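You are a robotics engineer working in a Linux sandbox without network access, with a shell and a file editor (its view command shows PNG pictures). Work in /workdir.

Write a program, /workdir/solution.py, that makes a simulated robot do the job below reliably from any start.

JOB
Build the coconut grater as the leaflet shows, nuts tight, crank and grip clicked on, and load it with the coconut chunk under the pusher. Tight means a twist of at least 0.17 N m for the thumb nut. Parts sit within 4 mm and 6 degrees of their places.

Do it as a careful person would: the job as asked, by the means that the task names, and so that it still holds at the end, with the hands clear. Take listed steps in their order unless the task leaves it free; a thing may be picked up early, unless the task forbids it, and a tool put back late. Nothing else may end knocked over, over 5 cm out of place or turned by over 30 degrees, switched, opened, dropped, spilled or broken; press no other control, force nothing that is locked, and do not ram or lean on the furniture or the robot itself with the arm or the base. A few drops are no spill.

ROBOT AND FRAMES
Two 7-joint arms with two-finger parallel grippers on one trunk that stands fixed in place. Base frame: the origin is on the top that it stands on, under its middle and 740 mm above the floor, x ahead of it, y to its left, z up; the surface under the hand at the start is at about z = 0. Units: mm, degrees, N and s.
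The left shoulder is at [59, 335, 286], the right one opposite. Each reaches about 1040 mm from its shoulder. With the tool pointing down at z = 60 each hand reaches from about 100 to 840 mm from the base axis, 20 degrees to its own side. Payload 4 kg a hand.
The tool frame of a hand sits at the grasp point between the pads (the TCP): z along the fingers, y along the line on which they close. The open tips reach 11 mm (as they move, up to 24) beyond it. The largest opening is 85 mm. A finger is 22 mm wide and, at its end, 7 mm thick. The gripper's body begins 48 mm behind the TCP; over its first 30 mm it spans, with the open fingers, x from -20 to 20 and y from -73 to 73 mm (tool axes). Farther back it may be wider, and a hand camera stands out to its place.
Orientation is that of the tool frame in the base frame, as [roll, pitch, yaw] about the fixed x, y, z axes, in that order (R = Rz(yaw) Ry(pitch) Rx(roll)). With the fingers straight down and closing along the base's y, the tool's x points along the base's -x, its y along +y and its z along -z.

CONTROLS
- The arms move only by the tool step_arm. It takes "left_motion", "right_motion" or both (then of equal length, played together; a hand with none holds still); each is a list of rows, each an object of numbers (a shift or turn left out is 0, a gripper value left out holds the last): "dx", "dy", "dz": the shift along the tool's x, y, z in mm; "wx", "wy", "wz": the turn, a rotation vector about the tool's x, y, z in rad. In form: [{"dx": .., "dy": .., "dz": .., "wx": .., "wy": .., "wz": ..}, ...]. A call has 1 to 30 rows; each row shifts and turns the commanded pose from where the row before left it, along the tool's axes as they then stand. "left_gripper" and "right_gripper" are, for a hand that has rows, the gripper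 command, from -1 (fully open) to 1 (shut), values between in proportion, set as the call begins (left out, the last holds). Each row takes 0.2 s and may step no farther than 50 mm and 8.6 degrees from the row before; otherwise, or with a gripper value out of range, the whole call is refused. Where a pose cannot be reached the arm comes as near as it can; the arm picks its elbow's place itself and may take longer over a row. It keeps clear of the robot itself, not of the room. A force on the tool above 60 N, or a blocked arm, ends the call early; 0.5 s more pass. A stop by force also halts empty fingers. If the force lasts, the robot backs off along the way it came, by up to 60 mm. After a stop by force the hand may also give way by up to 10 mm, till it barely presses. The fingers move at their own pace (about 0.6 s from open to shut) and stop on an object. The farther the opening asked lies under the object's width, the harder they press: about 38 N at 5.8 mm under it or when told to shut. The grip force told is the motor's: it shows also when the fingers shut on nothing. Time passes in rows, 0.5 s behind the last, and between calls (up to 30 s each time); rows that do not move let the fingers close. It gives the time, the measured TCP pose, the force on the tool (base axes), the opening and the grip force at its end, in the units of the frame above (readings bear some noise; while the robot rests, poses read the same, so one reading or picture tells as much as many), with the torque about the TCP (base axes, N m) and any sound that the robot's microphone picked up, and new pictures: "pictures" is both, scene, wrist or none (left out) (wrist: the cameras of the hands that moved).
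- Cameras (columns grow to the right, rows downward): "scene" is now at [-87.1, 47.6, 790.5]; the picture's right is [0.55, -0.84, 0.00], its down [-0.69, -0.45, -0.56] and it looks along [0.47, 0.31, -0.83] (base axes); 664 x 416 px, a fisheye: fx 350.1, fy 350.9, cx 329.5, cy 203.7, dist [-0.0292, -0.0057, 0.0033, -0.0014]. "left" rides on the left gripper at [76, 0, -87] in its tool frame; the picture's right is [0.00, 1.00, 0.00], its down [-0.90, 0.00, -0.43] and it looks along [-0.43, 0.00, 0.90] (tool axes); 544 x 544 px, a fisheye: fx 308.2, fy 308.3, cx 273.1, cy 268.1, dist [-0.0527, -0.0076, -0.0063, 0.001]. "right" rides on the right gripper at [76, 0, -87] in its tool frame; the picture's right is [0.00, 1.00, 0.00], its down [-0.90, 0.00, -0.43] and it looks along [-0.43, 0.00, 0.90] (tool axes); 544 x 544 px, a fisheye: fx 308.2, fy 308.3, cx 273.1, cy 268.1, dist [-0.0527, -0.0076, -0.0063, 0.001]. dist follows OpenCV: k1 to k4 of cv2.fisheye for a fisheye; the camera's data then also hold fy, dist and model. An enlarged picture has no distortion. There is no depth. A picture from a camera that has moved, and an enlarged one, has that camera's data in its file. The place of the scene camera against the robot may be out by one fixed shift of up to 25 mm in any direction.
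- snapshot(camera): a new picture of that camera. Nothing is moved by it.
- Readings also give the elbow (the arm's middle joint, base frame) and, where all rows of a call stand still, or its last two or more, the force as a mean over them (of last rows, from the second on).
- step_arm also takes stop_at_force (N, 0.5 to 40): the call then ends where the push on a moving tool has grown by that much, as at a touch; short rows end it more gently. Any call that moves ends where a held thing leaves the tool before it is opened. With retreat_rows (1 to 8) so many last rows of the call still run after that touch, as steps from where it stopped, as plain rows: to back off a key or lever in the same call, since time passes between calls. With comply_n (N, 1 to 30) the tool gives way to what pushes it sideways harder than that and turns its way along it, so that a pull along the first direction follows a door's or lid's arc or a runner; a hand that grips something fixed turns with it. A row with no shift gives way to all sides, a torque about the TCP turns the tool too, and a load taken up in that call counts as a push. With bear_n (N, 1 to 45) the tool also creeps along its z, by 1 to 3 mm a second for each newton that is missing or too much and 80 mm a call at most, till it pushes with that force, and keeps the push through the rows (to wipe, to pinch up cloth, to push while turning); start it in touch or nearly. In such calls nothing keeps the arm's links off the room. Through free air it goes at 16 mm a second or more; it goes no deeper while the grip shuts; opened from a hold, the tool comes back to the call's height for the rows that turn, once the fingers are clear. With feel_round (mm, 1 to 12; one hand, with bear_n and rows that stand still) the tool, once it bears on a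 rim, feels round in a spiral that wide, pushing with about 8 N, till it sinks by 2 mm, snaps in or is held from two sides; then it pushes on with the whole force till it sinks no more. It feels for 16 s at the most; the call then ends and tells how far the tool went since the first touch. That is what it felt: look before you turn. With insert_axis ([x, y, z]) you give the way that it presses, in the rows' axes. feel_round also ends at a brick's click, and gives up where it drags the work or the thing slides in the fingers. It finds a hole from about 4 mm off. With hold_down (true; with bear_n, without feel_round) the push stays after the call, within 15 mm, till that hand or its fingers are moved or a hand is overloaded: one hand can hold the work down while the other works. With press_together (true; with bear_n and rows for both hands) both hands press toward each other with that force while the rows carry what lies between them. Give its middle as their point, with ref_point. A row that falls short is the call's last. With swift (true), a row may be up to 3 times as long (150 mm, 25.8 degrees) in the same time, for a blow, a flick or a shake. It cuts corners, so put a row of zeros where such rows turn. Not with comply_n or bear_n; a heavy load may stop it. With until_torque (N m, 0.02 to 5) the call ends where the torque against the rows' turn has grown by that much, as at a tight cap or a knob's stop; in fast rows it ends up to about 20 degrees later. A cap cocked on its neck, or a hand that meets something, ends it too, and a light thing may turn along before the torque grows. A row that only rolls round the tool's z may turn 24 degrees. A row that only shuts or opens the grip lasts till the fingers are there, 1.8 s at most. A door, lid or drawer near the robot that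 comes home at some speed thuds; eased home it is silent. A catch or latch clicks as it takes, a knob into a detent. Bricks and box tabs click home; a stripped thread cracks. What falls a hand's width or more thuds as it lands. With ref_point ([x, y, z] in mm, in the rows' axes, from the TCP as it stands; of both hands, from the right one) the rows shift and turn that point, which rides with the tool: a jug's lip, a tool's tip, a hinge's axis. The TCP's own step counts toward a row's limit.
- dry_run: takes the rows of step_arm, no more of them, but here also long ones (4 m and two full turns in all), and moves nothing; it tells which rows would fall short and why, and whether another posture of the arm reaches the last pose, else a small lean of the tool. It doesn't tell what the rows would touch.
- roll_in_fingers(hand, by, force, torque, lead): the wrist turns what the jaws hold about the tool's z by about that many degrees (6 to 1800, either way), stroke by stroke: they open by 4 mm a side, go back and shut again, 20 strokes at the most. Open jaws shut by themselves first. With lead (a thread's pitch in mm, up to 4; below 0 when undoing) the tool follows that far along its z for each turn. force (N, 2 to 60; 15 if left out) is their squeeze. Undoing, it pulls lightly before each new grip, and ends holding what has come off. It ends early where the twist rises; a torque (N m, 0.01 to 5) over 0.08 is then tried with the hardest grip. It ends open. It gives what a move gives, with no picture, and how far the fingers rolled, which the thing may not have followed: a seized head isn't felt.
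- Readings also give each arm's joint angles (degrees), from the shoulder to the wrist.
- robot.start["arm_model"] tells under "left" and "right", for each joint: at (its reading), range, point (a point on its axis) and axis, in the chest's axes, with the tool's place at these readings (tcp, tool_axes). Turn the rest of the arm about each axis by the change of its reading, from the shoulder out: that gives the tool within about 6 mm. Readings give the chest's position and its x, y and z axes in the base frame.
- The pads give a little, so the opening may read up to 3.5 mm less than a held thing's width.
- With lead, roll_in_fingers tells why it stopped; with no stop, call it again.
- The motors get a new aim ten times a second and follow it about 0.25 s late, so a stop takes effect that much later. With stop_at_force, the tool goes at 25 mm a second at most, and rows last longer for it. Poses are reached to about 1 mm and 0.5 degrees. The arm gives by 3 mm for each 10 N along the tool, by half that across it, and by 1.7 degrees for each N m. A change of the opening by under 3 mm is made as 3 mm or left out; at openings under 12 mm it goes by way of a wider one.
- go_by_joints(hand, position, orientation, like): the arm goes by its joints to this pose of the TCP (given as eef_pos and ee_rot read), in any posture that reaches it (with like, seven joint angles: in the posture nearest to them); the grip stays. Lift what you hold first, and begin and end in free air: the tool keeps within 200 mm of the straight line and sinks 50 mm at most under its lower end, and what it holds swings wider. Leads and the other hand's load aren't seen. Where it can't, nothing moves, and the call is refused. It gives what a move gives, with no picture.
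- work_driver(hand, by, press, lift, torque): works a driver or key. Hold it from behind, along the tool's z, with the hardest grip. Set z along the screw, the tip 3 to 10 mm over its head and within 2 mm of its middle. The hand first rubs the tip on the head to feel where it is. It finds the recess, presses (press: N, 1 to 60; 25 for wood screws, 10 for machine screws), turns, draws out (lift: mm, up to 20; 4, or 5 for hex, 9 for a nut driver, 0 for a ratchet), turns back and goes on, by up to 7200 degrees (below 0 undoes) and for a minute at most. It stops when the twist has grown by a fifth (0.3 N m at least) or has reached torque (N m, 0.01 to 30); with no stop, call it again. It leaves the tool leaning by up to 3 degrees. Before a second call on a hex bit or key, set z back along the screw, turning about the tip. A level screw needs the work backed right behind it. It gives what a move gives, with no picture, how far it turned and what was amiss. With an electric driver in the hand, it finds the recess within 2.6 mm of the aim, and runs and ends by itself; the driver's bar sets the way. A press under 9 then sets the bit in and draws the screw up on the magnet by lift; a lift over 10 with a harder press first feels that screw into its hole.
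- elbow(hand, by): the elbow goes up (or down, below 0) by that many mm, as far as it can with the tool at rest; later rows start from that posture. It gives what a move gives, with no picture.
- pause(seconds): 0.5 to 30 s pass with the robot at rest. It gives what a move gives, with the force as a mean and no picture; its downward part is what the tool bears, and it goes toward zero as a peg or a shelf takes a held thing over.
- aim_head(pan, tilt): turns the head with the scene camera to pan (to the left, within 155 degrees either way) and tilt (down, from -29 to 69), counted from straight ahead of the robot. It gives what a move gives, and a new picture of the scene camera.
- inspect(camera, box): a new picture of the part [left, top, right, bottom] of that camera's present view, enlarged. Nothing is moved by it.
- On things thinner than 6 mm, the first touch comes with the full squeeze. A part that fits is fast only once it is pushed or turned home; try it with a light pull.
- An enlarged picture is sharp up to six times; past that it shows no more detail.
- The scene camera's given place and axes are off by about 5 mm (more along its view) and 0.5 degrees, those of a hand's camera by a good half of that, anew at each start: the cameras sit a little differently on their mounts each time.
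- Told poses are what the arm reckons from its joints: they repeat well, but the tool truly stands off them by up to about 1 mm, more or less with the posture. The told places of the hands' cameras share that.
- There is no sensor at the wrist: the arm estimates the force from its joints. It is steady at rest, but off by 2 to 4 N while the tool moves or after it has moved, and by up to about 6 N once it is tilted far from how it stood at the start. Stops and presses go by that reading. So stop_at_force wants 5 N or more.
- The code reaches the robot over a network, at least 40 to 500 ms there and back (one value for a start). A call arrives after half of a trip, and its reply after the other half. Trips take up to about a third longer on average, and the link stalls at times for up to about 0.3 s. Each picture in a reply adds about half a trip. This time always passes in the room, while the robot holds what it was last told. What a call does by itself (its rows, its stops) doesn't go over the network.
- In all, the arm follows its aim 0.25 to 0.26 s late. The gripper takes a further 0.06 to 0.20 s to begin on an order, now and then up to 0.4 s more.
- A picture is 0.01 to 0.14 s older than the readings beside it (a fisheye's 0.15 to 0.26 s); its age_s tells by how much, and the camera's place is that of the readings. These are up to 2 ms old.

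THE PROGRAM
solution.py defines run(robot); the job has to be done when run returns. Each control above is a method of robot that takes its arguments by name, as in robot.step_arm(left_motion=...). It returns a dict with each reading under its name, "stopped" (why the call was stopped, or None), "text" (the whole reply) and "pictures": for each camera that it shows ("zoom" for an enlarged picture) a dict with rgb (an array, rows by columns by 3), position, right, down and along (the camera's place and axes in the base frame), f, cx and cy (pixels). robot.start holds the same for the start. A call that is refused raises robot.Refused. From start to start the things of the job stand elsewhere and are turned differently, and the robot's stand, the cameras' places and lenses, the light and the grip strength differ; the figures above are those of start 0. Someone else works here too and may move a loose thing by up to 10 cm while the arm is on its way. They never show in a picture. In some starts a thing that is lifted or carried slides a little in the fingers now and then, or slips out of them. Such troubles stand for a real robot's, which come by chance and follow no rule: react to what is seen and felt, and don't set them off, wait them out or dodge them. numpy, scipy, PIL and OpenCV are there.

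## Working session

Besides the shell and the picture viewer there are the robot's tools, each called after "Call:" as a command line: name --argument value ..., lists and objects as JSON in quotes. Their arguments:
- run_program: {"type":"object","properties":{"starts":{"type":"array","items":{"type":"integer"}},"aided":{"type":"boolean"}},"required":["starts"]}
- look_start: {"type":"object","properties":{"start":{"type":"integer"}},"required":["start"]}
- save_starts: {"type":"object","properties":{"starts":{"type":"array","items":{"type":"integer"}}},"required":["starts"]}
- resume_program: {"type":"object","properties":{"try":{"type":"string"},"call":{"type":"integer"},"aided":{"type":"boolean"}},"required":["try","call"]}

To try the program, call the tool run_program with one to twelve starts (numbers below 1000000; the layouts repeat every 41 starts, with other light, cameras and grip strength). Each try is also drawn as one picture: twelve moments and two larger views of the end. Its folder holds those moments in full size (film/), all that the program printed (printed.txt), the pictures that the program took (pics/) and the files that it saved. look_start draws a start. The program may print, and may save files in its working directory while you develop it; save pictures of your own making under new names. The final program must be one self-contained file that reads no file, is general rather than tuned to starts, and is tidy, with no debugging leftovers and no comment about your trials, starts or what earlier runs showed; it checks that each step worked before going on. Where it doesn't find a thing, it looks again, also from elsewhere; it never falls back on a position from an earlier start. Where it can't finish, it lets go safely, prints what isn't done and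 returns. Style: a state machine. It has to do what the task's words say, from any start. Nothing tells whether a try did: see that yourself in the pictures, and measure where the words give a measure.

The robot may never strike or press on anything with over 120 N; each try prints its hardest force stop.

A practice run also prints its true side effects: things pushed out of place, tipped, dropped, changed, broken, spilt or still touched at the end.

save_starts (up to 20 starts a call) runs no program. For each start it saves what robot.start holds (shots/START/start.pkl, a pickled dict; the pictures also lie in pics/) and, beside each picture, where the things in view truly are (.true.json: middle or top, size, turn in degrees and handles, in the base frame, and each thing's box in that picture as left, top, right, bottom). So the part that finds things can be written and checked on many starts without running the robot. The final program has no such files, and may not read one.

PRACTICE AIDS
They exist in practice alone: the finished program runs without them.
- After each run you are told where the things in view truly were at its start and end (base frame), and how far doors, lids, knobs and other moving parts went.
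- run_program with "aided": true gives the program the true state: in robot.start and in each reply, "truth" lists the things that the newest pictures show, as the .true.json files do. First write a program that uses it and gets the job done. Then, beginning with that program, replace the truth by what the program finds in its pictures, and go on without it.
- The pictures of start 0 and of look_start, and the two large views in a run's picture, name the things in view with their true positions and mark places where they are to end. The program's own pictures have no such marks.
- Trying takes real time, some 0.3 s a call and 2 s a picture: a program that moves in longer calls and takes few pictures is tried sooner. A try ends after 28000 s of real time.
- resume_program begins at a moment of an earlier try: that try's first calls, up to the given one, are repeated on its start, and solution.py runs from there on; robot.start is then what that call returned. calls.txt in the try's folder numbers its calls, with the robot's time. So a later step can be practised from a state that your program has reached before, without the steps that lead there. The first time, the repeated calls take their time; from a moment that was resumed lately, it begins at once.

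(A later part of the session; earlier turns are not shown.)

```bash
cd /workdir; cat src/d_view.py src/e_room.py; cat dev/load.py
```

```text
# ----------------------------------------------------------------------------
# Pictures, and the fitting of shapes to the edges in them.
# ----------------------------------------------------------------------------

class View:
    """A picture with its camera; mount is the correction of the camera's told pose."""

    def __init__(self, picture, mount=None):
        axes = np.column_stack([picture['right'], picture['down'], picture['along']])
        self.told = pose(picture['position'], Rotation.from_matrix(axes).as_matrix())
        self.pose = self.told if mount is None else self.told @ mount
        self.focal = np.array([picture['f'], picture.get('fy', picture['f'])], float)
        self.centre = np.array([picture['cx'], picture['cy']], float)
        self.dist = picture.get('dist') if picture.get('model') == 'fisheye' else None
        self.rgb = np.ascontiguousarray(picture['rgb'][..., :3])
        self.size = np.array(self.rgb.shape[1::-1])
        self.screens = np.zeros((0, 3, 3))
        self.cache = {}

    @property
    def eye(self):
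        return self.pose[:3, 3]

    def project(self, points):
        p = (np.asarray(points, float) - self.eye) @ self.pose[:3, :3]
        if self.dist is None:
            return p[..., :2] / np.maximum(p[..., 2:], 1e-3) * self.focal + self.centre
        r = np.maximum(np.linalg.norm(p[..., :2], axis=-1, keepdims=True), 1e-9)
        t = np.arctan2(r, p[..., 2:])
        bent = t * (1 + sum(k * t ** (2 * i + 2) for i, k in enumerate(self.dist)))
        return p[..., :2] / r * bent * self.focal + self.centre

    def on_plane(self, pixels, height):
        """Where pixels of an enlarged picture meet a level plane."""
        flat = (np.asarray(pixels, float) - self.centre) / self.focal
        rays = np.concatenate([flat, np.ones_like(flat[..., :1])], -1) @ self.pose[:3, :3].T
        return self.eye + rays * (height - self.eye[2]) / np.minimum(rays[..., 2:], -1e-3)

    def shows(self, pixels, margin=2):
        return ((pixels >= margin) & (pixels <= self.size - 1 - margin)).all(-1)

    def scale(self, point):
        """Pixels to the mm at that point."""
        return self.focal[0] / max((point - self.eye) @ self.pose[:3, 2], 20.0)

    def smooth(self, sigma):
        """The blurred picture, as brightness and two colour differences."""
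        if sigma not in self.cache:
            tone = np.log(cv2.GaussianBlur(self.rgb.astype(np.float32), (0, 0), sigma) + 25)
            mix = np.array([[0.3, 0.45, 0.25], [1.2, -1.2, 0], [0.4, 0.4, -0.8]], np.float32)
            self.cache[sigma] = tone @ (100 * mix.T)
        return self.cache[sigma]

    def sample(self, pixels, sigma):
        grid = pixels.reshape(len(pixels), -1, 2).astype(np.float32)
        values = cv2.remap(self.smooth(sigma), grid, None, cv2.INTER_LINEAR, borderMode=cv2.BORDER_REPLICATE)
        return values.reshape(*pixels.shape[:-1], 3)


@dataclass
class Match:
    """Edge points of a shape and the picture edges found beside them."""
    points: np.ndarray
    normals: np.ndarray
    targets: np.ndarray
    weights: np.ndarray
    silhouette: np.ndarray
    scale: float

    def errors(self, view, T):
        """Distances in mm from the projected points to their edges."""
        return ((view.project(apply(T, self.points)) - self.targets) * self.normals).sum(1) / self.scale


def match_edges(view, shape, T, reach, count=420):
    """Looks for picture edges within reach (mm) of the shape's edges at pose T."""
    points, directions, silhouette = shape.outline(apply(inverse(T), view.eye), count)
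    world = apply(T, points)
    pixels = view.project(world)
    tangents = view.project(apply(T, points + 0.5 * directions)) - pixels
    scale = view.scale(apply(T, shape.middle))
    keep = view.shows(pixels, 4) & (np.linalg.norm(tangents, axis=1) > 0.1 * scale)
    keep[keep] = unhidden(world[keep], view.eye, view.screens)
    shape.last_keep = keep
    points, pixels, tangents, silhouette = points[keep], pixels[keep], unit(tangents[keep]), silhouette[keep]
    normals = tangents[:, ::-1] * (1, -1)
    if not len(points):
        return Match(points, normals, pixels, np.zeros(0), silhouette, scale)
    span = max(reach * scale, 2.0)
    stride = 0.5 if span < 8 else 1.0
    sigma = 0.9 if span < 12 else 1.6
    offsets = np.arange(-math.ceil(span / stride) - 2, math.ceil(span / stride) + 3) * stride
    grid = (pixels[:, None, None] + offsets[:, None, None] * normals[:, None, None]
            + np.array([-2.0, 0.0, 2.0])[:, None] * sigma * tangents[:, None, None])
    profile = view.sample(grid, sigma).mean(2)
    slope = np.linalg.norm(profile[:, 2:] - profile[:, :-2], axis=2) * sigma / stride
    before, here, after = slope[:, :-2], slope[:, 1:-1], slope[:, 2:]
    offsets = offsets[2:-2]
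    contrast = np.clip((here - 1.5) / 4.0, 0, 1) * (here >= before) * (here > after)
    merit = contrast * here ** 0.3 * np.exp(-1.5 * (offsets / span) ** 2)
    rows, best = np.arange(len(points)), merit.argmax(1)
    a, b, c = before[rows, best], here[rows, best], after[rows, best]
    found = offsets[best] + stride * np.clip(0.5 * (a - c) / np.minimum(a - 2 * b + c, -1e-6), -0.5, 0.5)
    return Match(points, normals, pixels + found[:, None] * normals, contrast[rows, best], silhouette, scale)


def edge_maps(view, blur):
    """For each of eight directions, how near each pixel is to an edge that faces that way."""
    if ('maps', blur) not in view.cache:
        tone = view.smooth(0.9 if blur < 2.5 else 1.3)
        gx, gy = (cv2.Sobel(tone, cv2.CV_32F, *order, scale=0.25) for order in ((1, 0), (0, 1)))
        xx, yy, xy = (gx * gx).sum(2), (gy * gy).sum(2), (gx * gy).sum(2)
        facing = 0.5 * np.arctan2(2 * xy, xx - yy)
        slope = np.sqrt(xx + yy) * (0.9 if blur < 2.5 else 1.3)
        u, v = np.meshgrid(*(np.arange(n, dtype=np.float32) for n in view.size))
        ridge = np.ones(slope.shape, bool)
        for s in (1, -1):
            ridge &= slope >= cv2.remap(slope, u + s * np.cos(facing), v + s * np.sin(facing), cv2.INTER_LINEAR)
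        strength = np.clip((slope - 2.0) / 5.0, 0, 1) * ridge
        maps = []
        for k in range(8):
            wide = cv2.dilate(strength * np.clip((np.cos(2 * (facing - k * np.pi / 8)) - 0.5) / 0.35, 0, 1).astype(np.float32),
                              cv2.getStructuringElement(cv2.MORPH_ELLIPSE, (2 * round(blur) + 1,) * 2))
            maps.append(cv2.GaussianBlur(wide, (0, 0), 0.6 * blur))
        view.cache['maps', blur] = np.array(maps)
    return view.cache['maps', blur]


def scan(view, shape, poses, tolerance, count=160):
    """Scores poses of a shape that lie close together by the picture edges under its edges."""
    middle = poses[len(poses) // 2]
    points, directions, _ = shape.outline(apply(inverse(middle), view.eye), count)
    world = apply(middle, points)
    keep = view.shows(view.project(world)) & unhidden(world, view.eye, view.screens)
    if keep.sum() < 12:
        return np.zeros(len(poses))
    maps = edge_maps(view, max(1, round(tolerance * view.scale(apply(middle, shape.middle)))))
    rotations, origins = poses[:, :3, :3].transpose(0, 2, 1), poses[:, None, :3, 3]
    pixels = view.project(points[keep] @ rotations + origins)
    tangents = view.project((points + directions)[keep] @ rotations + origins) - pixels
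    bins = np.round(np.arctan2(tangents[..., 0], -tangents[..., 1]) * 8 / np.pi).astype(int) % 8
    u, v = np.clip(np.round(pixels), 0, view.size - 1).astype(int).transpose(2, 0, 1)
    return maps[bins, v, u].mean(1)


def fit(sights, spread, reaches, start=None):
    """Finds the values that lay shapes on their edges, and the share of edge points that agree.

    A sight is (view, shape, place); place(values) gives the shape's pose. The values are
    expected within spread of zero.
    """
    spread = np.asarray(spread, float)
    values = np.zeros(len(spread)) if start is None else np.array(start, float)
    free = np.flatnonzero(spread)
    prior = 1 / spread[free] ** 2

    def errors(at):
        return np.concatenate([m.errors(view, place(at)) for m, (view, _, place) in zip(matches, sights)])

    for reach in reaches:
        matches = [match_edges(view, shape, place(values), reach) for view, shape, place in sights]
        trust = np.concatenate([m.weights * np.where(m.silhouette, 1.0, 0.6) for m in matches])
        if len(trust) < 12:
            return values, 0.0
        blur = np.concatenate([np.full(len(m.weights), max(0.35 * reach, 0.6 / m.scale)) for m in matches])
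        miss = errors(values)
        nudges = 0.01 * spread[free, None] * np.eye(len(spread))[free]
        slopes = np.stack([(errors(values + d) - miss) / d.sum() for d in nudges], 1)
        for _ in range(3):
            weights = 0.15 * trust / (blur * (1 + (miss / blur) ** 2)) ** 2
            change = -np.linalg.solve(slopes.T @ (slopes * weights[:, None]) + np.diag(prior),
                                      slopes.T @ (weights * miss) + prior * values[free])
            values[free] += change
            miss = miss + slopes @ change
    near = np.concatenate([np.full(len(m.weights), max(0.5, 1.0 / m.scale)) for m in matches])
    return values, float(np.mean(np.concatenate([m.weights for m in matches]) * (np.abs(miss) < near)))


def locate(views, shape, guess, spread, frame=None, seeds=3):
    """Refines a pose; spread is how far it may be off along and about the axes of frame (mm, degrees)."""
    frame = shift(*apply(guess, shape.middle)) if frame is None else frame
    spread = np.concatenate([spread[:3], np.radians(spread[3:])])
    local = inverse(frame) @ guess

    def place(values):
        return frame @ from_twist(values) @ local

    lever = np.linalg.norm(apply(local, shape.corners), axis=1).max()
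    extents = 2 * spread * (1, 1, 1, lever, lever, lever)
    pitch = 0.9
    while np.prod(2 * (extents // pitch) + 1) > 4000:
        pitch *= 1.15
    axes = [np.arange(-(e // pitch), e // pitch + 1) * pitch for e in extents]
    grid = np.stack(np.meshgrid(*axes, indexing='ij'), -1).reshape(-1, 6)
    twists = grid / (1, 1, 1, lever, lever, lever)
    moves = np.tile(np.eye(4), (len(grid), 1, 1))
    moves[:, :3, 3], moves[:, :3, :3] = twists[:, :3], Rotation.from_rotvec(twists[:, 3:]).as_matrix()
    merit = sum(scan(view, shape, frame @ moves @ local, 0.6 * pitch) for view in views) / len(views)
    merit -= 0.01 * ((twists / np.maximum(spread, 1e-9)) ** 2).sum(1)
    results = []
    for _ in range(seeds):
        k = merit.argmax()
        if results and merit[k] < 0.75 * top:
            break
        top = merit[k] if not results else top
        reaches = [r for r in (3.0, 2.0) if r < 1.5 * pitch] + [1.4, 1.0, 0.7]
        values, score = fit([(view, shape, place) for view in views], spread, reaches, twists[k])
        results.append((score - 0.005 * ((values / np.maximum(spread, 1e-9)) ** 2).sum(), score, place(values)))
        merit[np.linalg.norm(grid - grid[k], axis=1) < 2.1 * pitch] = -1
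    _, score, found = max(results, key=lambda r: r[0])
    return found, score


# ----------------------------------------------------------------------------
# The arms' kinematics, and the room that they must keep clear of.
# ----------------------------------------------------------------------------

class Chain:
    """One arm's joints. Angles are in radians here; everything works on whole batches."""

    SWIVELS = np.radians([0, 20, -20, 45, -45, 75, -75, 110, -110])
    LINKS = [(1, 3, t, 58) for t in (0.45, 0.7)] + [(1, 3, 1.0, 66)] + \
            [(3, 5, t, 57) for t in (0.25, 0.5, 0.75)] + [(3, 5, 1.0, 62)] + [(5, 6, t, 52) for t in (0.35, 0.7)]

    def __init__(self, start, side):
        model, chest = start['arm_model'][side], np.array(start['chest position'])
        self.limits = np.radians(model['range'])
        self.points, self.axes = np.array(model['point']) + chest, unit(model['axis'])
        self.tool = pose(np.array(model['tcp']) + chest, Rotation.from_matrix(np.array(model['tool_axes']).T).as_matrix())
        tools, points, axes = self.forward(-np.radians([model['at']]))
        self.tool, self.points, self.axes = tools[0], points[0], axes[0]
        self.signs = np.sign(self.axes[np.arange(7), [2, 1, 2, 1, 2, 1, 2]])
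        self.radii = np.array([link[3] for link in self.LINKS], float)

    def forward(self, joints):
        """Tool poses, and a point and the direction of each joint's axis."""
        count = len(joints)
        rotation, offset = np.tile(np.eye(3), (count, 1, 1)), np.zeros((count, 3))
        points, axes = np.zeros((count, 7, 3)), np.zeros((count, 7, 3))
        for k in range(7):
            points[:, k], axes[:, k] = rotation @ self.points[k] + offset, rotation @ self.axes[k]
            cross = np.cross(np.eye(3), self.axes[k])
            angle = joints[:, k, None, None]
            rotation = rotation @ (np.eye(3) + np.sin(angle) * cross + (1 - np.cos(angle)) * (cross @ cross))
            offset = points[:, k] - rotation @ self.points[k]
        tools = np.tile(np.eye(4), (count, 1, 1))
        tools[:, :3, :3], tools[:, :3, 3] = rotation @ self.tool[:3, :3], rotation @ self.tool[:3, 3] + offset
        return tools, points, axes

    def seeds(self, targets):
        """Rough postures for each target: every swivel of the elbow, with the wrist bent either way."""
        heights = self.points[:, 2]
        upper, fore, hand = heights[3] - heights[1], heights[5] - heights[3], self.tool[2, 3] - heights[5]
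        index, swivel = (a.ravel() for a in np.meshgrid(np.arange(len(targets)), self.SWIVELS))
        wrist = targets[index, :3, 3] - hand * targets[index, :3, 2] - self.points[1]
        bend = np.arccos(np.clip(((wrist ** 2).sum(1) - upper ** 2 - fore ** 2) / (2 * upper * fore), -1, 1))
        vx, vy, vz = fore * np.sin(bend) * np.cos(swivel), fore * np.sin(bend) * np.sin(swivel), upper + fore * np.cos(bend)
        lean = np.arccos(np.clip(wrist[:, 2] / np.hypot(vx, vz), -1, 1)) - np.arctan2(vx, vz)
        pan = np.arctan2(wrist[:, 1], wrist[:, 0]) - np.arctan2(vy, vx * np.cos(lean) + vz * np.sin(lean))
        forearm = (Rotation.from_euler('ZYZ', np.stack([pan, lean, swivel], 1))
                   * Rotation.from_rotvec(bend[:, None] * Y)).as_matrix()
        rest = forearm.transpose(0, 2, 1) @ targets[index, :3, :3] @ self.tool[:3, :3].T
        a, b, c = np.arctan2(rest[:, 1, 2], rest[:, 0, 2]), np.arccos(np.clip(rest[:, 2, 2], -1, 1)), np.arctan2(rest[:, 2, 1], -rest[:, 2, 0])
        joints = np.concatenate([np.stack([pan, lean, swivel, bend, a, b, c], 1),
                                 np.stack([pan, lean, swivel, bend, a + np.pi, -b, c + np.pi], 1)])
        joints = (joints * self.signs + np.pi) % (2 * np.pi) - np.pi
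        usable = self.margin(joints) > 0
        return np.tile(index, 2)[usable], joints[usable]

    def track(self, joints, targets, rounds=4):
        """Moves postures to their targets with the least joint motion; tells which arrive."""
        for _ in range(rounds + 1):
            tools, points, axes = self.forward(joints)
            twist = Rotation.from_matrix(targets[:, :3, :3] @ tools[:, :3, :3].transpose(0, 2, 1)).as_rotvec()
            miss = np.concatenate([(targets[:, :3, 3] - tools[:, :3, 3]) / 300, twist], 1)
            if np.abs(miss).max() < 0.002:
                break
            columns = np.concatenate([np.cross(axes, tools[:, None, :3, 3] - points) / 300, axes], 2)
            step = columns @ np.linalg.solve(columns.transpose(0, 2, 1) @ columns + 2e-3 * np.eye(6), miss[..., None])
            joints = joints + np.clip(step[..., 0], -0.4, 0.4)
        return joints, np.abs(miss).max(1) < 0.01, self.link_spheres(points)

    def link_spheres(self, points):
        return np.stack([points[:, a] + t * (points[:, b] - points[:, a]) for a, b, t, _ in self.LINKS], 1)

    def margin(self, joints):
        """Degrees left before the nearest joint limit."""
        return np.degrees(np.minimum(joints - self.limits[:, 0], self.limits[:, 1] - joints).min(-1))

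    def strain(self, joints):
        """A price for postures near limits or with the wrist straight, and for a swivelled arm."""
        room = np.degrees(np.minimum(joints - self.limits[:, 0], self.limits[:, 1] - joints))
        angles = np.degrees(np.abs(joints))
        return ((np.maximum((30, 20, 30, 15, 30, 18, 30) - room, 0) / 8) ** 2).sum(-1) \
            + (np.maximum(25 - angles[..., 5], 0) / 10) ** 2 \
            + (angles[..., 2] / 70) ** 2 + (angles[..., 4] / 100) ** 2 + (angles[..., 0] / 120) ** 2


class Solids:
    """Boxes and upright rods, for the distance of spheres from them."""

    def __init__(self, entries=()):
        self.entries = list(entries)

    def add(self, T, solids):
        self.entries += [(T @ shift(*middle), half, radius) for middle, half, radius in solids]
        return self

    def plus(self, T, solids):
        return Solids(self.entries).add(T, solids)

    def clearance(self, centres, radii, far=60.0):
        """For each batch of spheres (batches, spheres, 3), the least distance to any solid."""
        least = np.full(len(centres), far)
        if not len(centres):
            return least
        centres = centres.astype(np.float32)
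        low, high = centres.min(1) - radii.max() - far, centres.max(1) + radii.max() + far
        for T, half, radius in self.entries:
            extent = np.abs(T[:3, :3]) @ half
            near = np.flatnonzero(((high > T[:3, 3] - extent) & (low < T[:3, 3] + extent)).all(1))
            if not len(near):
                continue
            local = np.abs((centres[near] - T[:3, 3].astype(np.float32)) @ T[:3, :3].astype(np.float32))
            if radius:
                across = np.hypot(local[..., 0], local[..., 1]) - radius
            else:
                a, b = local[..., 0] - half[0], local[..., 1] - half[1]
                across = np.hypot(np.maximum(a, 0), np.maximum(b, 0)) + np.minimum(np.maximum(a, b), 0)
            along = local[..., 2] - half[2]
            distance = np.hypot(np.maximum(across, 0), np.maximum(along, 0)) + np.minimum(np.maximum(across, along), 0)
            least[near] = np.minimum(least[near], (distance - radii).min(1))
        return least

    def hand_clearance(self, tools, spheres):
        return self.clearance(spheres[:, :3] @ tools[:, :3, :3].transpose(0, 2, 1) + tools[:, None, :3, 3], spheres[:, 3])


def cover(solids, T):
    """Spheres that roughly cover a part's solids, in the frame in which the part has pose T."""
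    balls = []
    for middle, half, _ in solids:
        radius = max(half.min(), 6.0)
        spans = [np.linspace(-r, r, math.ceil(r / radius) + 1) if r > 0.5 else [0] for r in half - radius]
        points = np.stack(np.meshgrid(*spans), -1).reshape(-1, 3) + middle
        balls += [(*p, 1.15 * radius) for p in apply(T, points)]
    return np.array(balls)


def crowding(clearance, wanted):
    """A price that rises as the clearance falls short of the one wanted, without bound at a touch."""
    return np.where(clearance > 0, 3 * np.maximum(1 - clearance / wanted, 0) ** 2, np.inf)


import glob,pickle,json,time,sys,os
for f in sorted(glob.glob('/workdir/src/*.py')): exec(compile(open(f).read(),f,'exec'))
from PIL import Image
np.set_printoptions(precision=2,suppress=True,linewidth=200)
def overlay(view,items,up=1,col=(0,0,255)):
    im=cv2.resize(view.rgb,None,fx=up,fy=up,interpolation=cv2.INTER_CUBIC)
    for shape,T in items:
        p,_,s=shape.outline(apply(inverse(T),view.eye),900); w=apply(T,p); w=w[unhidden(w,view.eye,view.screens)]
        for u in (view.project(w)+0.5)*up-0.5:
            if 0<=u[0]<im.shape[1]-1 and 0<=u[1]<im.shape[0]-1: im[int(round(u[1])),int(round(u[0]))]=col
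    return im
def sheet(ims,fn,cols=4,size=544):
    ims=[cv2.resize(i,(size,size),interpolation=cv2.INTER_AREA) if i.shape[:2]!=(size,size) else i for i in ims]
    while len(ims)%cols: ims.append(ims[0]*0)
    Image.fromarray(np.vstack([np.hstack(ims[i:i+cols]) for i in range(0,len(ims),cols)])).save(fn)
```

View /workdir/start0/pics/000_scene.png

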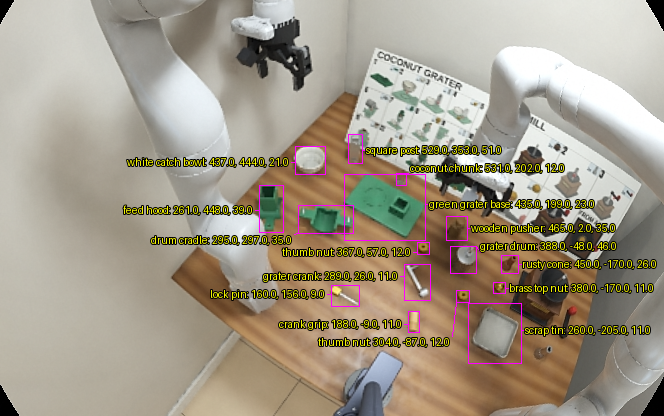

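```bash
cd /workdir; ls pics dev shots/0 shots/0/pics; cat dev/base.py; cat dev/t3.py; cat runs/006_start0/calls.txt | head -20; python3 -c "
import pickle
s=pickle.load(open('shots/0/start.pkl','rb'))
print(s.keys()); print(s['text']); print(s['arm_model'])
"; cat shots/0/pics/*scene.true.json | head -60
```

```text
dev:
base.py
dims.pkl
dims.py
dims2.pkl
fit2.py
fitdims.py
fitfinger.py
kin.py
load.py
ortho.py
t1.py
t2.py
t3.py
t4.py

pics:
a.jpg
a.png
b.jpg
b.png
c.jpg
leaf0.png
leaf1.png
leaf2.png
starts.png
v_base.jpg
v_bowl.jpg
v_chunk.jpg
v_cradle.jpg
v_crank.jpg
v_drum.jpg
v_grip.jpg
v_hood.jpg
v_nut.jpg
v_pin.jpg
v_post.jpg
v_pusher.jpg

shots/0:
pics
start.pkl

shots/0/pics:
000_left.json
000_left.png
000_left.true.json
000_right.json
000_right.png
000_right.true.json
000_scene.json
000_scene.png
000_scene.true.json
import numpy as np, cv2, math
from PIL import Image
from scipy.spatial.transform import Rotation as Rot

def R_of(rpy): return Rot.from_euler('xyz', rpy, degrees=True).as_matrix()
def rpy_of(R): return Rot.from_matrix(R).as_euler('xyz', degrees=True)
def Rz(a): return Rot.from_euler('z', a, degrees=True).as_matrix()
def Ry(a): return Rot.from_euler('y', a, degrees=True).as_matrix()
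def Rx(a): return Rot.from_euler('x', a, degrees=True).as_matrix()
DOWN = np.diag([-1.,1.,-1.])
def down(yaw=0): return Rz(yaw)@DOWN

class Bot:
    def __init__(s, robot):
        s.r=robot; s.last=robot.start
    def pose(s,h):
        return np.array(s.last[h+'_eef_pos'],float), R_of(s.last[h+'_ee_rot'])
    def rows(s,p0,R0,p1,R1,step=45,ang=8,n=None):
        rv=Rot.from_matrix(R0.T@R1).as_rotvec()
        if n is None: n=max(1,int(np.ceil(max(np.linalg.norm(p1-p0)/step,np.degrees(np.linalg.norm(rv))/ang))))
        out=[]; R=R0
        for i in range(n):
            d=R.T@(p1-p0)/n; w=rv/n
            out.append(dict(dx=float(d[0]),dy=float(d[1]),dz=float(d[2]),wx=float(w[0]),wy=float(w[1]),wz=float(w[2])))
            R=R@Rot.from_rotvec(w).as_matrix()
        return out
    def move(s,h,p=None,R=None,grip=None,step=45,ang=8,**kw):
        p0,R0=s.pose(h)
        p=p0 if p is None else np.array(p,float); R=R0 if R is None else R
        rows=s.rows(p0,R0,p,R,step,ang)
        if grip is not None: kw[h+'_gripper']=grip
        while rows:
            k=dict(kw)
            if len(rows)>30: k.pop('pictures',None)
            s.last=s.r.step_arm(**{h+'_motion':rows[:30]},**k); rows=rows[30:]
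            if s.last['stopped']: print('STOP',s.last['stopped']); break
        return s.last
    def campose(s,h,cam_pos,target,up=(0,0,1)):
        """tool pose for hand camera at cam_pos looking at target"""
        a=np.array(target,float)-cam_pos; a/=np.linalg.norm(a)
        u=np.array(up,float); d=-(u-a*(u@a)); d/=np.linalg.norm(d); r=np.cross(d,a)
        Cw=np.stack([r,d,a],1)
        Ct=np.array([[0,1,0],[-0.9028,0,-0.43],[-0.43,0,0.9028]]).T
        R=Cw@Ct.T
        R=Rot.from_matrix(R).as_matrix()
        return np.array(cam_pos,float)-R@np.array([76,0,-87.]),R
def project(c,P):
    P=np.atleast_2d(np.array(P,float))-np.array(c['position'])
    x=P@np.array(c['right']); y=P@np.array(c['down']); z=P@np.array(c['along'])
    if c.get('model')=='fisheye':
        r=np.hypot(x,y); t=np.arctan2(r,z); k=c['dist']
        td=t*(1+k[0]*t**2+k[1]*t**4+k[2]*t**6+k[3]*t**8); s=td/np.maximum(r,1e-9)
        return np.stack([c['f']*x*s+c['cx'],c['fy']*y*s+c['cy']],1)
    return np.stack([c['f']*x/z+c['cx'],c['f']*y/z+c['cy']],1)
def rays(c,uv):
    uv=np.atleast_2d(np.array(uv,float))
    x=(uv[:,0]-c['cx'])/c['f']; y=(uv[:,1]-c['cy'])/c.get('fy',c['f'])
    if c.get('model')=='fisheye':
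        td=np.hypot(x,y); t=td.copy(); k=c['dist']
        for _ in range(8):
            t=t-(t*(1+k[0]*t**2+k[1]*t**4+k[2]*t**6+k[3]*t**8)-td)/(1+3*k[0]*t**2+5*k[1]*t**4+7*k[2]*t**6+9*k[3]*t**8)
        s=np.sin(t)/np.maximum(td,1e-9); v=np.stack([x*s,y*s,np.cos(t)],1)
    else:
        v=np.stack([x,y,np.ones_like(x)],1); v/=np.linalg.norm(v,axis=1)[:,None]
    return v@np.array([c['right'],c['down'],c['along']])
def on_plane(c,uv,z):
    v=rays(c,uv); p=np.array(c['position']); return p+v*((z-p[2])/v[:,2])[:,None]
import pickle
def run(robot):
    b=Bot(robot); K={h:Kin(robot.start,h) for h in ('left','right')}
    log=[]
    b.move('right',[300,-330,380])
    def go(h,p,R):
        q,P=K[h].best(np.array(p,float),R)
        b.last=robot.go_by_joints(hand=h,position=list(p),orientation=rpy_of(R).tolist(),like=q.tolist())
    r=robot.aim_head(pan=0,tilt=45); c=r['pictures']['scene']
    a=np.array(c['along']); 
    def shot(tag):
        p,R=b.pose('left'); uv=project(c,p-R[:,2]*70)[0]
        r=robot.inspect(camera='scene',box=[int(uv[0]-80),int(uv[1]-80),int(uv[0]+80),int(uv[1]+80)])
        log.append(dict(tag=tag,p=p,R=R,w=b.last['left_grip_width'],zoom=r['pictures']['zoom']))
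    z=np.array([0,-1.,0]); x=a; R1=np.stack([x,np.cross(z,x),z],1); R2=R1@Rz(90)
    p=np.array(c['position'])+a*620+z*30
    go('left',p.tolist(),R1)
    for g in (-1,0.25,1):
        b.last=robot.step_arm(left_motion=[{}]*5,left_gripper=g); print(g,b.last['left_grip_width'],b.last['left_grip_force'],b.last['time']); shot('front')
    go('left',p.tolist(),R2); shot('side')
    go('left',[350,300,250],down(180))
    for g in (1,0.75,0.5,0.25,0,-0.25,-0.5,-0.75,-1):
        b.last=robot.step_arm(left_motion=[{}]*3,left_gripper=g); print(g,b.last['left_grip_width'],b.last['left_grip_force'],b.last['time'])
        if g in (1,0.5,0,-1):
            r=robot.inspect(camera='left',box=[132,220,412,500]); p,R=b.pose('left')
            log.append(dict(tag='own',p=p,R=R,w=b.last['left_grip_width'],zoom=r['pictures']['zoom']))
    def show(t): print(t,b.last['time'],b.last['left_eef_pos'],b.last['left_ee_rot'],b.last['left_wrist_force'],b.last['left_joint angles'])
    show('0')
    for rows in ([{'dx':40}]*3,[{}],[{}],[{'dx':-0.5}],[{'dx':-0.5}],[{'dx':-0.5}],[{'dy':0.5}],[{'dy':0.5}],[{'dz':0.5}],[{'dz':0.5}],[{'dz':40}]*2+[{}]*2,[{}],[{'dz':-10}]*2,[{}],[{'wz':0.4}]*4,[{}],[{'wz':-0.14,'dy':-40}]*10,[{}],[{}]):
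        b.last=robot.step_arm(left_motion=rows); show(str(len(rows))+str(rows[0]))
    print(robot.dry_run(left_motion=[{'wz':-3.0},{'wz':-3.0}]))
    pickle.dump(log,open('views.pkl','wb'))
1 2.5 s step_arm
2 4.0 s aim_head
3 13.8 s go_by_joints
4 15.4 s step_arm
5 15.4 s inspect
6 17.5 s step_arm
7 17.6 s inspect
8 19.6 s step_arm
9 19.8 s inspect
10 31.2 s go_by_joints
11 31.3 s inspect
12 39.4 s go_by_joints
13 40.6 s step_arm
14 40.6 s inspect
15 42.1 s step_arm
16 43.5 s step_arm
17 43.6 s inspect
18 45.0 s step_arm
19 46.4 s step_arm
20 46.5 s inspect
dict_keys(['stopped', 'text', 'time', 'left_eef_pos', 'left_ee_rot', 'left_wrist_force', 'left_wrist_torque', 'left_grip_width', 'left_grip_force', 'left_joint angles', 'left_elbow', 'right_eef_pos', 'right_ee_rot', 'right_wrist_force', 'right_wrist_torque', 'right_grip_width', 'right_grip_force', 'right_joint angles', 'right_elbow', 'chest position', 'chest axes', 'head pan, tilt', 'pictures', 'arm_model'])
time: 0.0
left_eef_pos: [367.4, 458.0, 350.3]
left_ee_rot: [-180.0, -0.1, 180.0]
left_wrist_force: [0.0, 0.0, 0.0]
left_wrist_torque: [0.0, 0.0, 0.0]
left_grip_width: 85.1
left_grip_force: 0.0
left_joint angles: [-6.6, 2.7, 17.3, 95.8, -0.8, 81.7, -156.1]
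left_elbow: [80.8, 338.0, 706.0]
right_eef_pos: [375.5, 23.7, 243.7]
right_ee_rot: [180.0, 0.0, 179.9]
right_wrist_force: [0.0, 0.0, 0.0]
right_wrist_torque: [0.0, 0.0, 0.0]
right_grip_width: 85.1
right_grip_force: 0.1
right_joint angles: [48.8, 25.4, 1.0, 85.6, -0.5, 69.0, 132.3]
right_elbow: [183.0, -198.0, 666.2]
chest position: [-0.0, -0.1, 285.6]
chest axes: [[1.0, -0.0002, 0.0], [0.0002, 1.0, 0.0], [0.0, 0.0, 1.0]]
head pan, tilt: [33.1, 56.0]
{'left': {'at': [-6.57, 2.74, 17.28, 95.84, -0.78, 81.67, -156.1], 'range': [[-175.0, 175.0], [-126.0, 126.0], [-175.0, 175.0], [2.0, 145.0], [-175.0, 175.0], [-117.0, 117.0], [-175.0, 175.0]], 'point': [[60.0, 330.0, -128.3], [59.4, 335.3, 0.0], [68.6, 342.8, 210.2], [81.2, 338.1, 420.2], [272.2, 416.0, 389.5], [368.0, 458.4, 373.9], [367.7, 458.2, 206.4]], 'axis': [[0.0, 0.0, -1.0], [-0.1144, 0.9934, 0.0], [0.0475, 0.0055, 0.9989], [-0.404, 0.9147, 0.0142], [0.904, 0.4015, -0.1471], [-0.4059, 0.9139, 0.0008], [-0.0024, -0.0002, -1.0]], 'slides': [False, False, False, False, False, False, False], 'tcp': [367.3, 458.1, 64.4], 'tool_axes': [[-1.0, -0.0007, 0.0024], [-0.0007, 1.0, -0.0002], [-0.0024, -0.0002, -1.0]]}, 'right': {'at': [48.79, 25.4, 1.03, 85.59, -0.48, 69.05, 132.27], 'range': [[-175.0, 175.0], [-126.0, 126.0], [-175.0, 175.0], [2.0, 145.0], [-175.0, 175.0], [-117.0, 117.0], [-175.0, 175.0]], 'point': [[60.0, -330.0, -128.3], [64.0, -333.5, 0.0], [128.3, -269.9, 190.1], [183.0, -197.7, 380.1], [309.3, -49.5, 305.4], [375.7, 23.7, 267.4], [375.5, 23.8, 100.0]], 'axis': [[0.0, 0.0, 1.0], [-0.7523, 0.6589, 0.0], [-0.2826, -0.3226, -0.9034], [-0.7415, 0.6709, -0.0077], [-0.6285, -0.6905, 0.3582], [-0.7395, 0.6732, 0.0002], [0.0006, 0.0003, 1.0]], 'slides': [False, False, False, False, False, False, False], 'tcp': [375.4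, 23.8, -42.1], 'tool_axes': [[-1.0, 0.0008, 0.0006], [0.0008, 1.0, -0.0003], [-0.0006, -0.0003, -1.0]]}}
{"time_s": 0.0, "things": [{"name": "green grater base", "centre": [435.0, 199.0, 23.0], "size": [190.0, 120.0, 46.0], "yaw": -91.0, "tilt": 0, "foot_top_z": [0.0, 46.0], "box": [344, 174, 425, 240]}, {"name": "white catch bowl", "centre": [437.0, 444.0, 21.0], "size": [86.0, 86.0, 43.0], "yaw": -155.0, "tilt": 0, "foot_top_z": [0.0, 43.0], "box": [295, 146, 325, 174]}, {"name": "square post", "centre": [529.0, 353.0, 51.0], "size": [28.0, 28.0, 101.0], "yaw": 112.0, "tilt": 0, "foot_top_z": [0.0, 101.0], "box": [348, 134, 362, 163]}, {"name": "lock pin", "centre": [160.0, 156.0, 9.0], "size": [18.0, 71.0, 18.0], "yaw": 180.0, "tilt": 0, "foot_top_z": [0.0, 18.0], "box": [331, 285, 359, 306]}, {"name": "drum cradle", "centre": [295.0, 297.0, 35.0], "size": [56.0, 132.0, 70.0], "yaw": 20.0, "tilt": 0, "foot_top_z": [0.0, 70.0], "box": [298, 205, 353, 233]}, {"name": "grater drum", "centre": [388.0, -48.0, 46.0], "size": [50.0, 50.0, 92.0], "yaw": 17.0, "tilt": 0, "foot_top_z": [0.0, 93.0], "box": [450, 246, 476, 273]}, {"name": "feed hood", "centre": [261.0, 448.0, 39.0], "size": [56.0, 132.0, 78.0], "yaw": 123.0, "tilt": 0, "foot_top_z": [0.0, 78.0], "box": [259, 185, 283, 232]}, {"name": "coconut chunk", "centre": [531.0, 202.0, 12.0], "size": [24.0, 24.0, 24.0], "yaw": -72.0, "tilt": 0, "foot_top_z": [0.0, 24.0], "box": [396, 173, 406, 185]}, {"name": "wooden pusher", "centre": [465.0, 2.0, 35.0], "size": [32.0, 32.0, 69.0], "yaw": 171.0, "tilt": 0, "foot_top_z": [0.0, 69.0], "box": [446, 216, 467, 240]}, {"name": "thumb nut", "centre": [304.0, -87.0, 12.0], "size": [25.0, 24.0, 24.0], "yaw": -47.0, "tilt": 0, "foot_top_z": [0.0, 24.0], "box": [456, 290, 469, 302]},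 {"name": "thumb nut", "centre": [367.0, 57.0, 12.0], "size": [25.0, 24.0, 24.0], "yaw": -145.0, "tilt": 0, "foot_top_z": [0.0, 24.0], "box": [417, 242, 429, 254]}, {"name": "grater crank", "centre": [289.0, 26.0, 11.0], "size": [90.0, 24.0, 32.0], "yaw": 54.0, "tilt": 88, "foot_top_z": [-4.0, 25.0], "box": [404, 264, 430, 300]}, {"name": "crank grip", "centre": [188.0, -9.0, 11.0], "size": [24.0, 24.0, 45.0], "yaw": 24.0, "tilt": 88, "foot_top_z": [-1.0, 24.0], "box": [408, 311, 419, 332]}, {"name": "brass top nut", "centre": [380.0, -170.0, 11.0], "size": [27.0, 26.0, 21.0], "yaw": -90.0, "tilt": 0, "foot_top_z": [0.0, 21.0], "box": [493, 282, 505, 293]}, {"name": "rusty cone", "centre": [450.0, -170.0, 26.0], "size": [32.0, 30.0, 52.0], "yaw": -90.0, "tilt": 0, "foot_top_z": [0.0, 52.0], "box": [501, 255, 518, 273]}, {"name": "scrap tin", "centre": [260.0, -205.0, 11.0], "size": [100.0, 100.0, 22.0], "yaw": -90.0, "tilt": 0, "foot_top_z": [0.0, 22.0], "box": [468, 303, 521, 363]}]}
```

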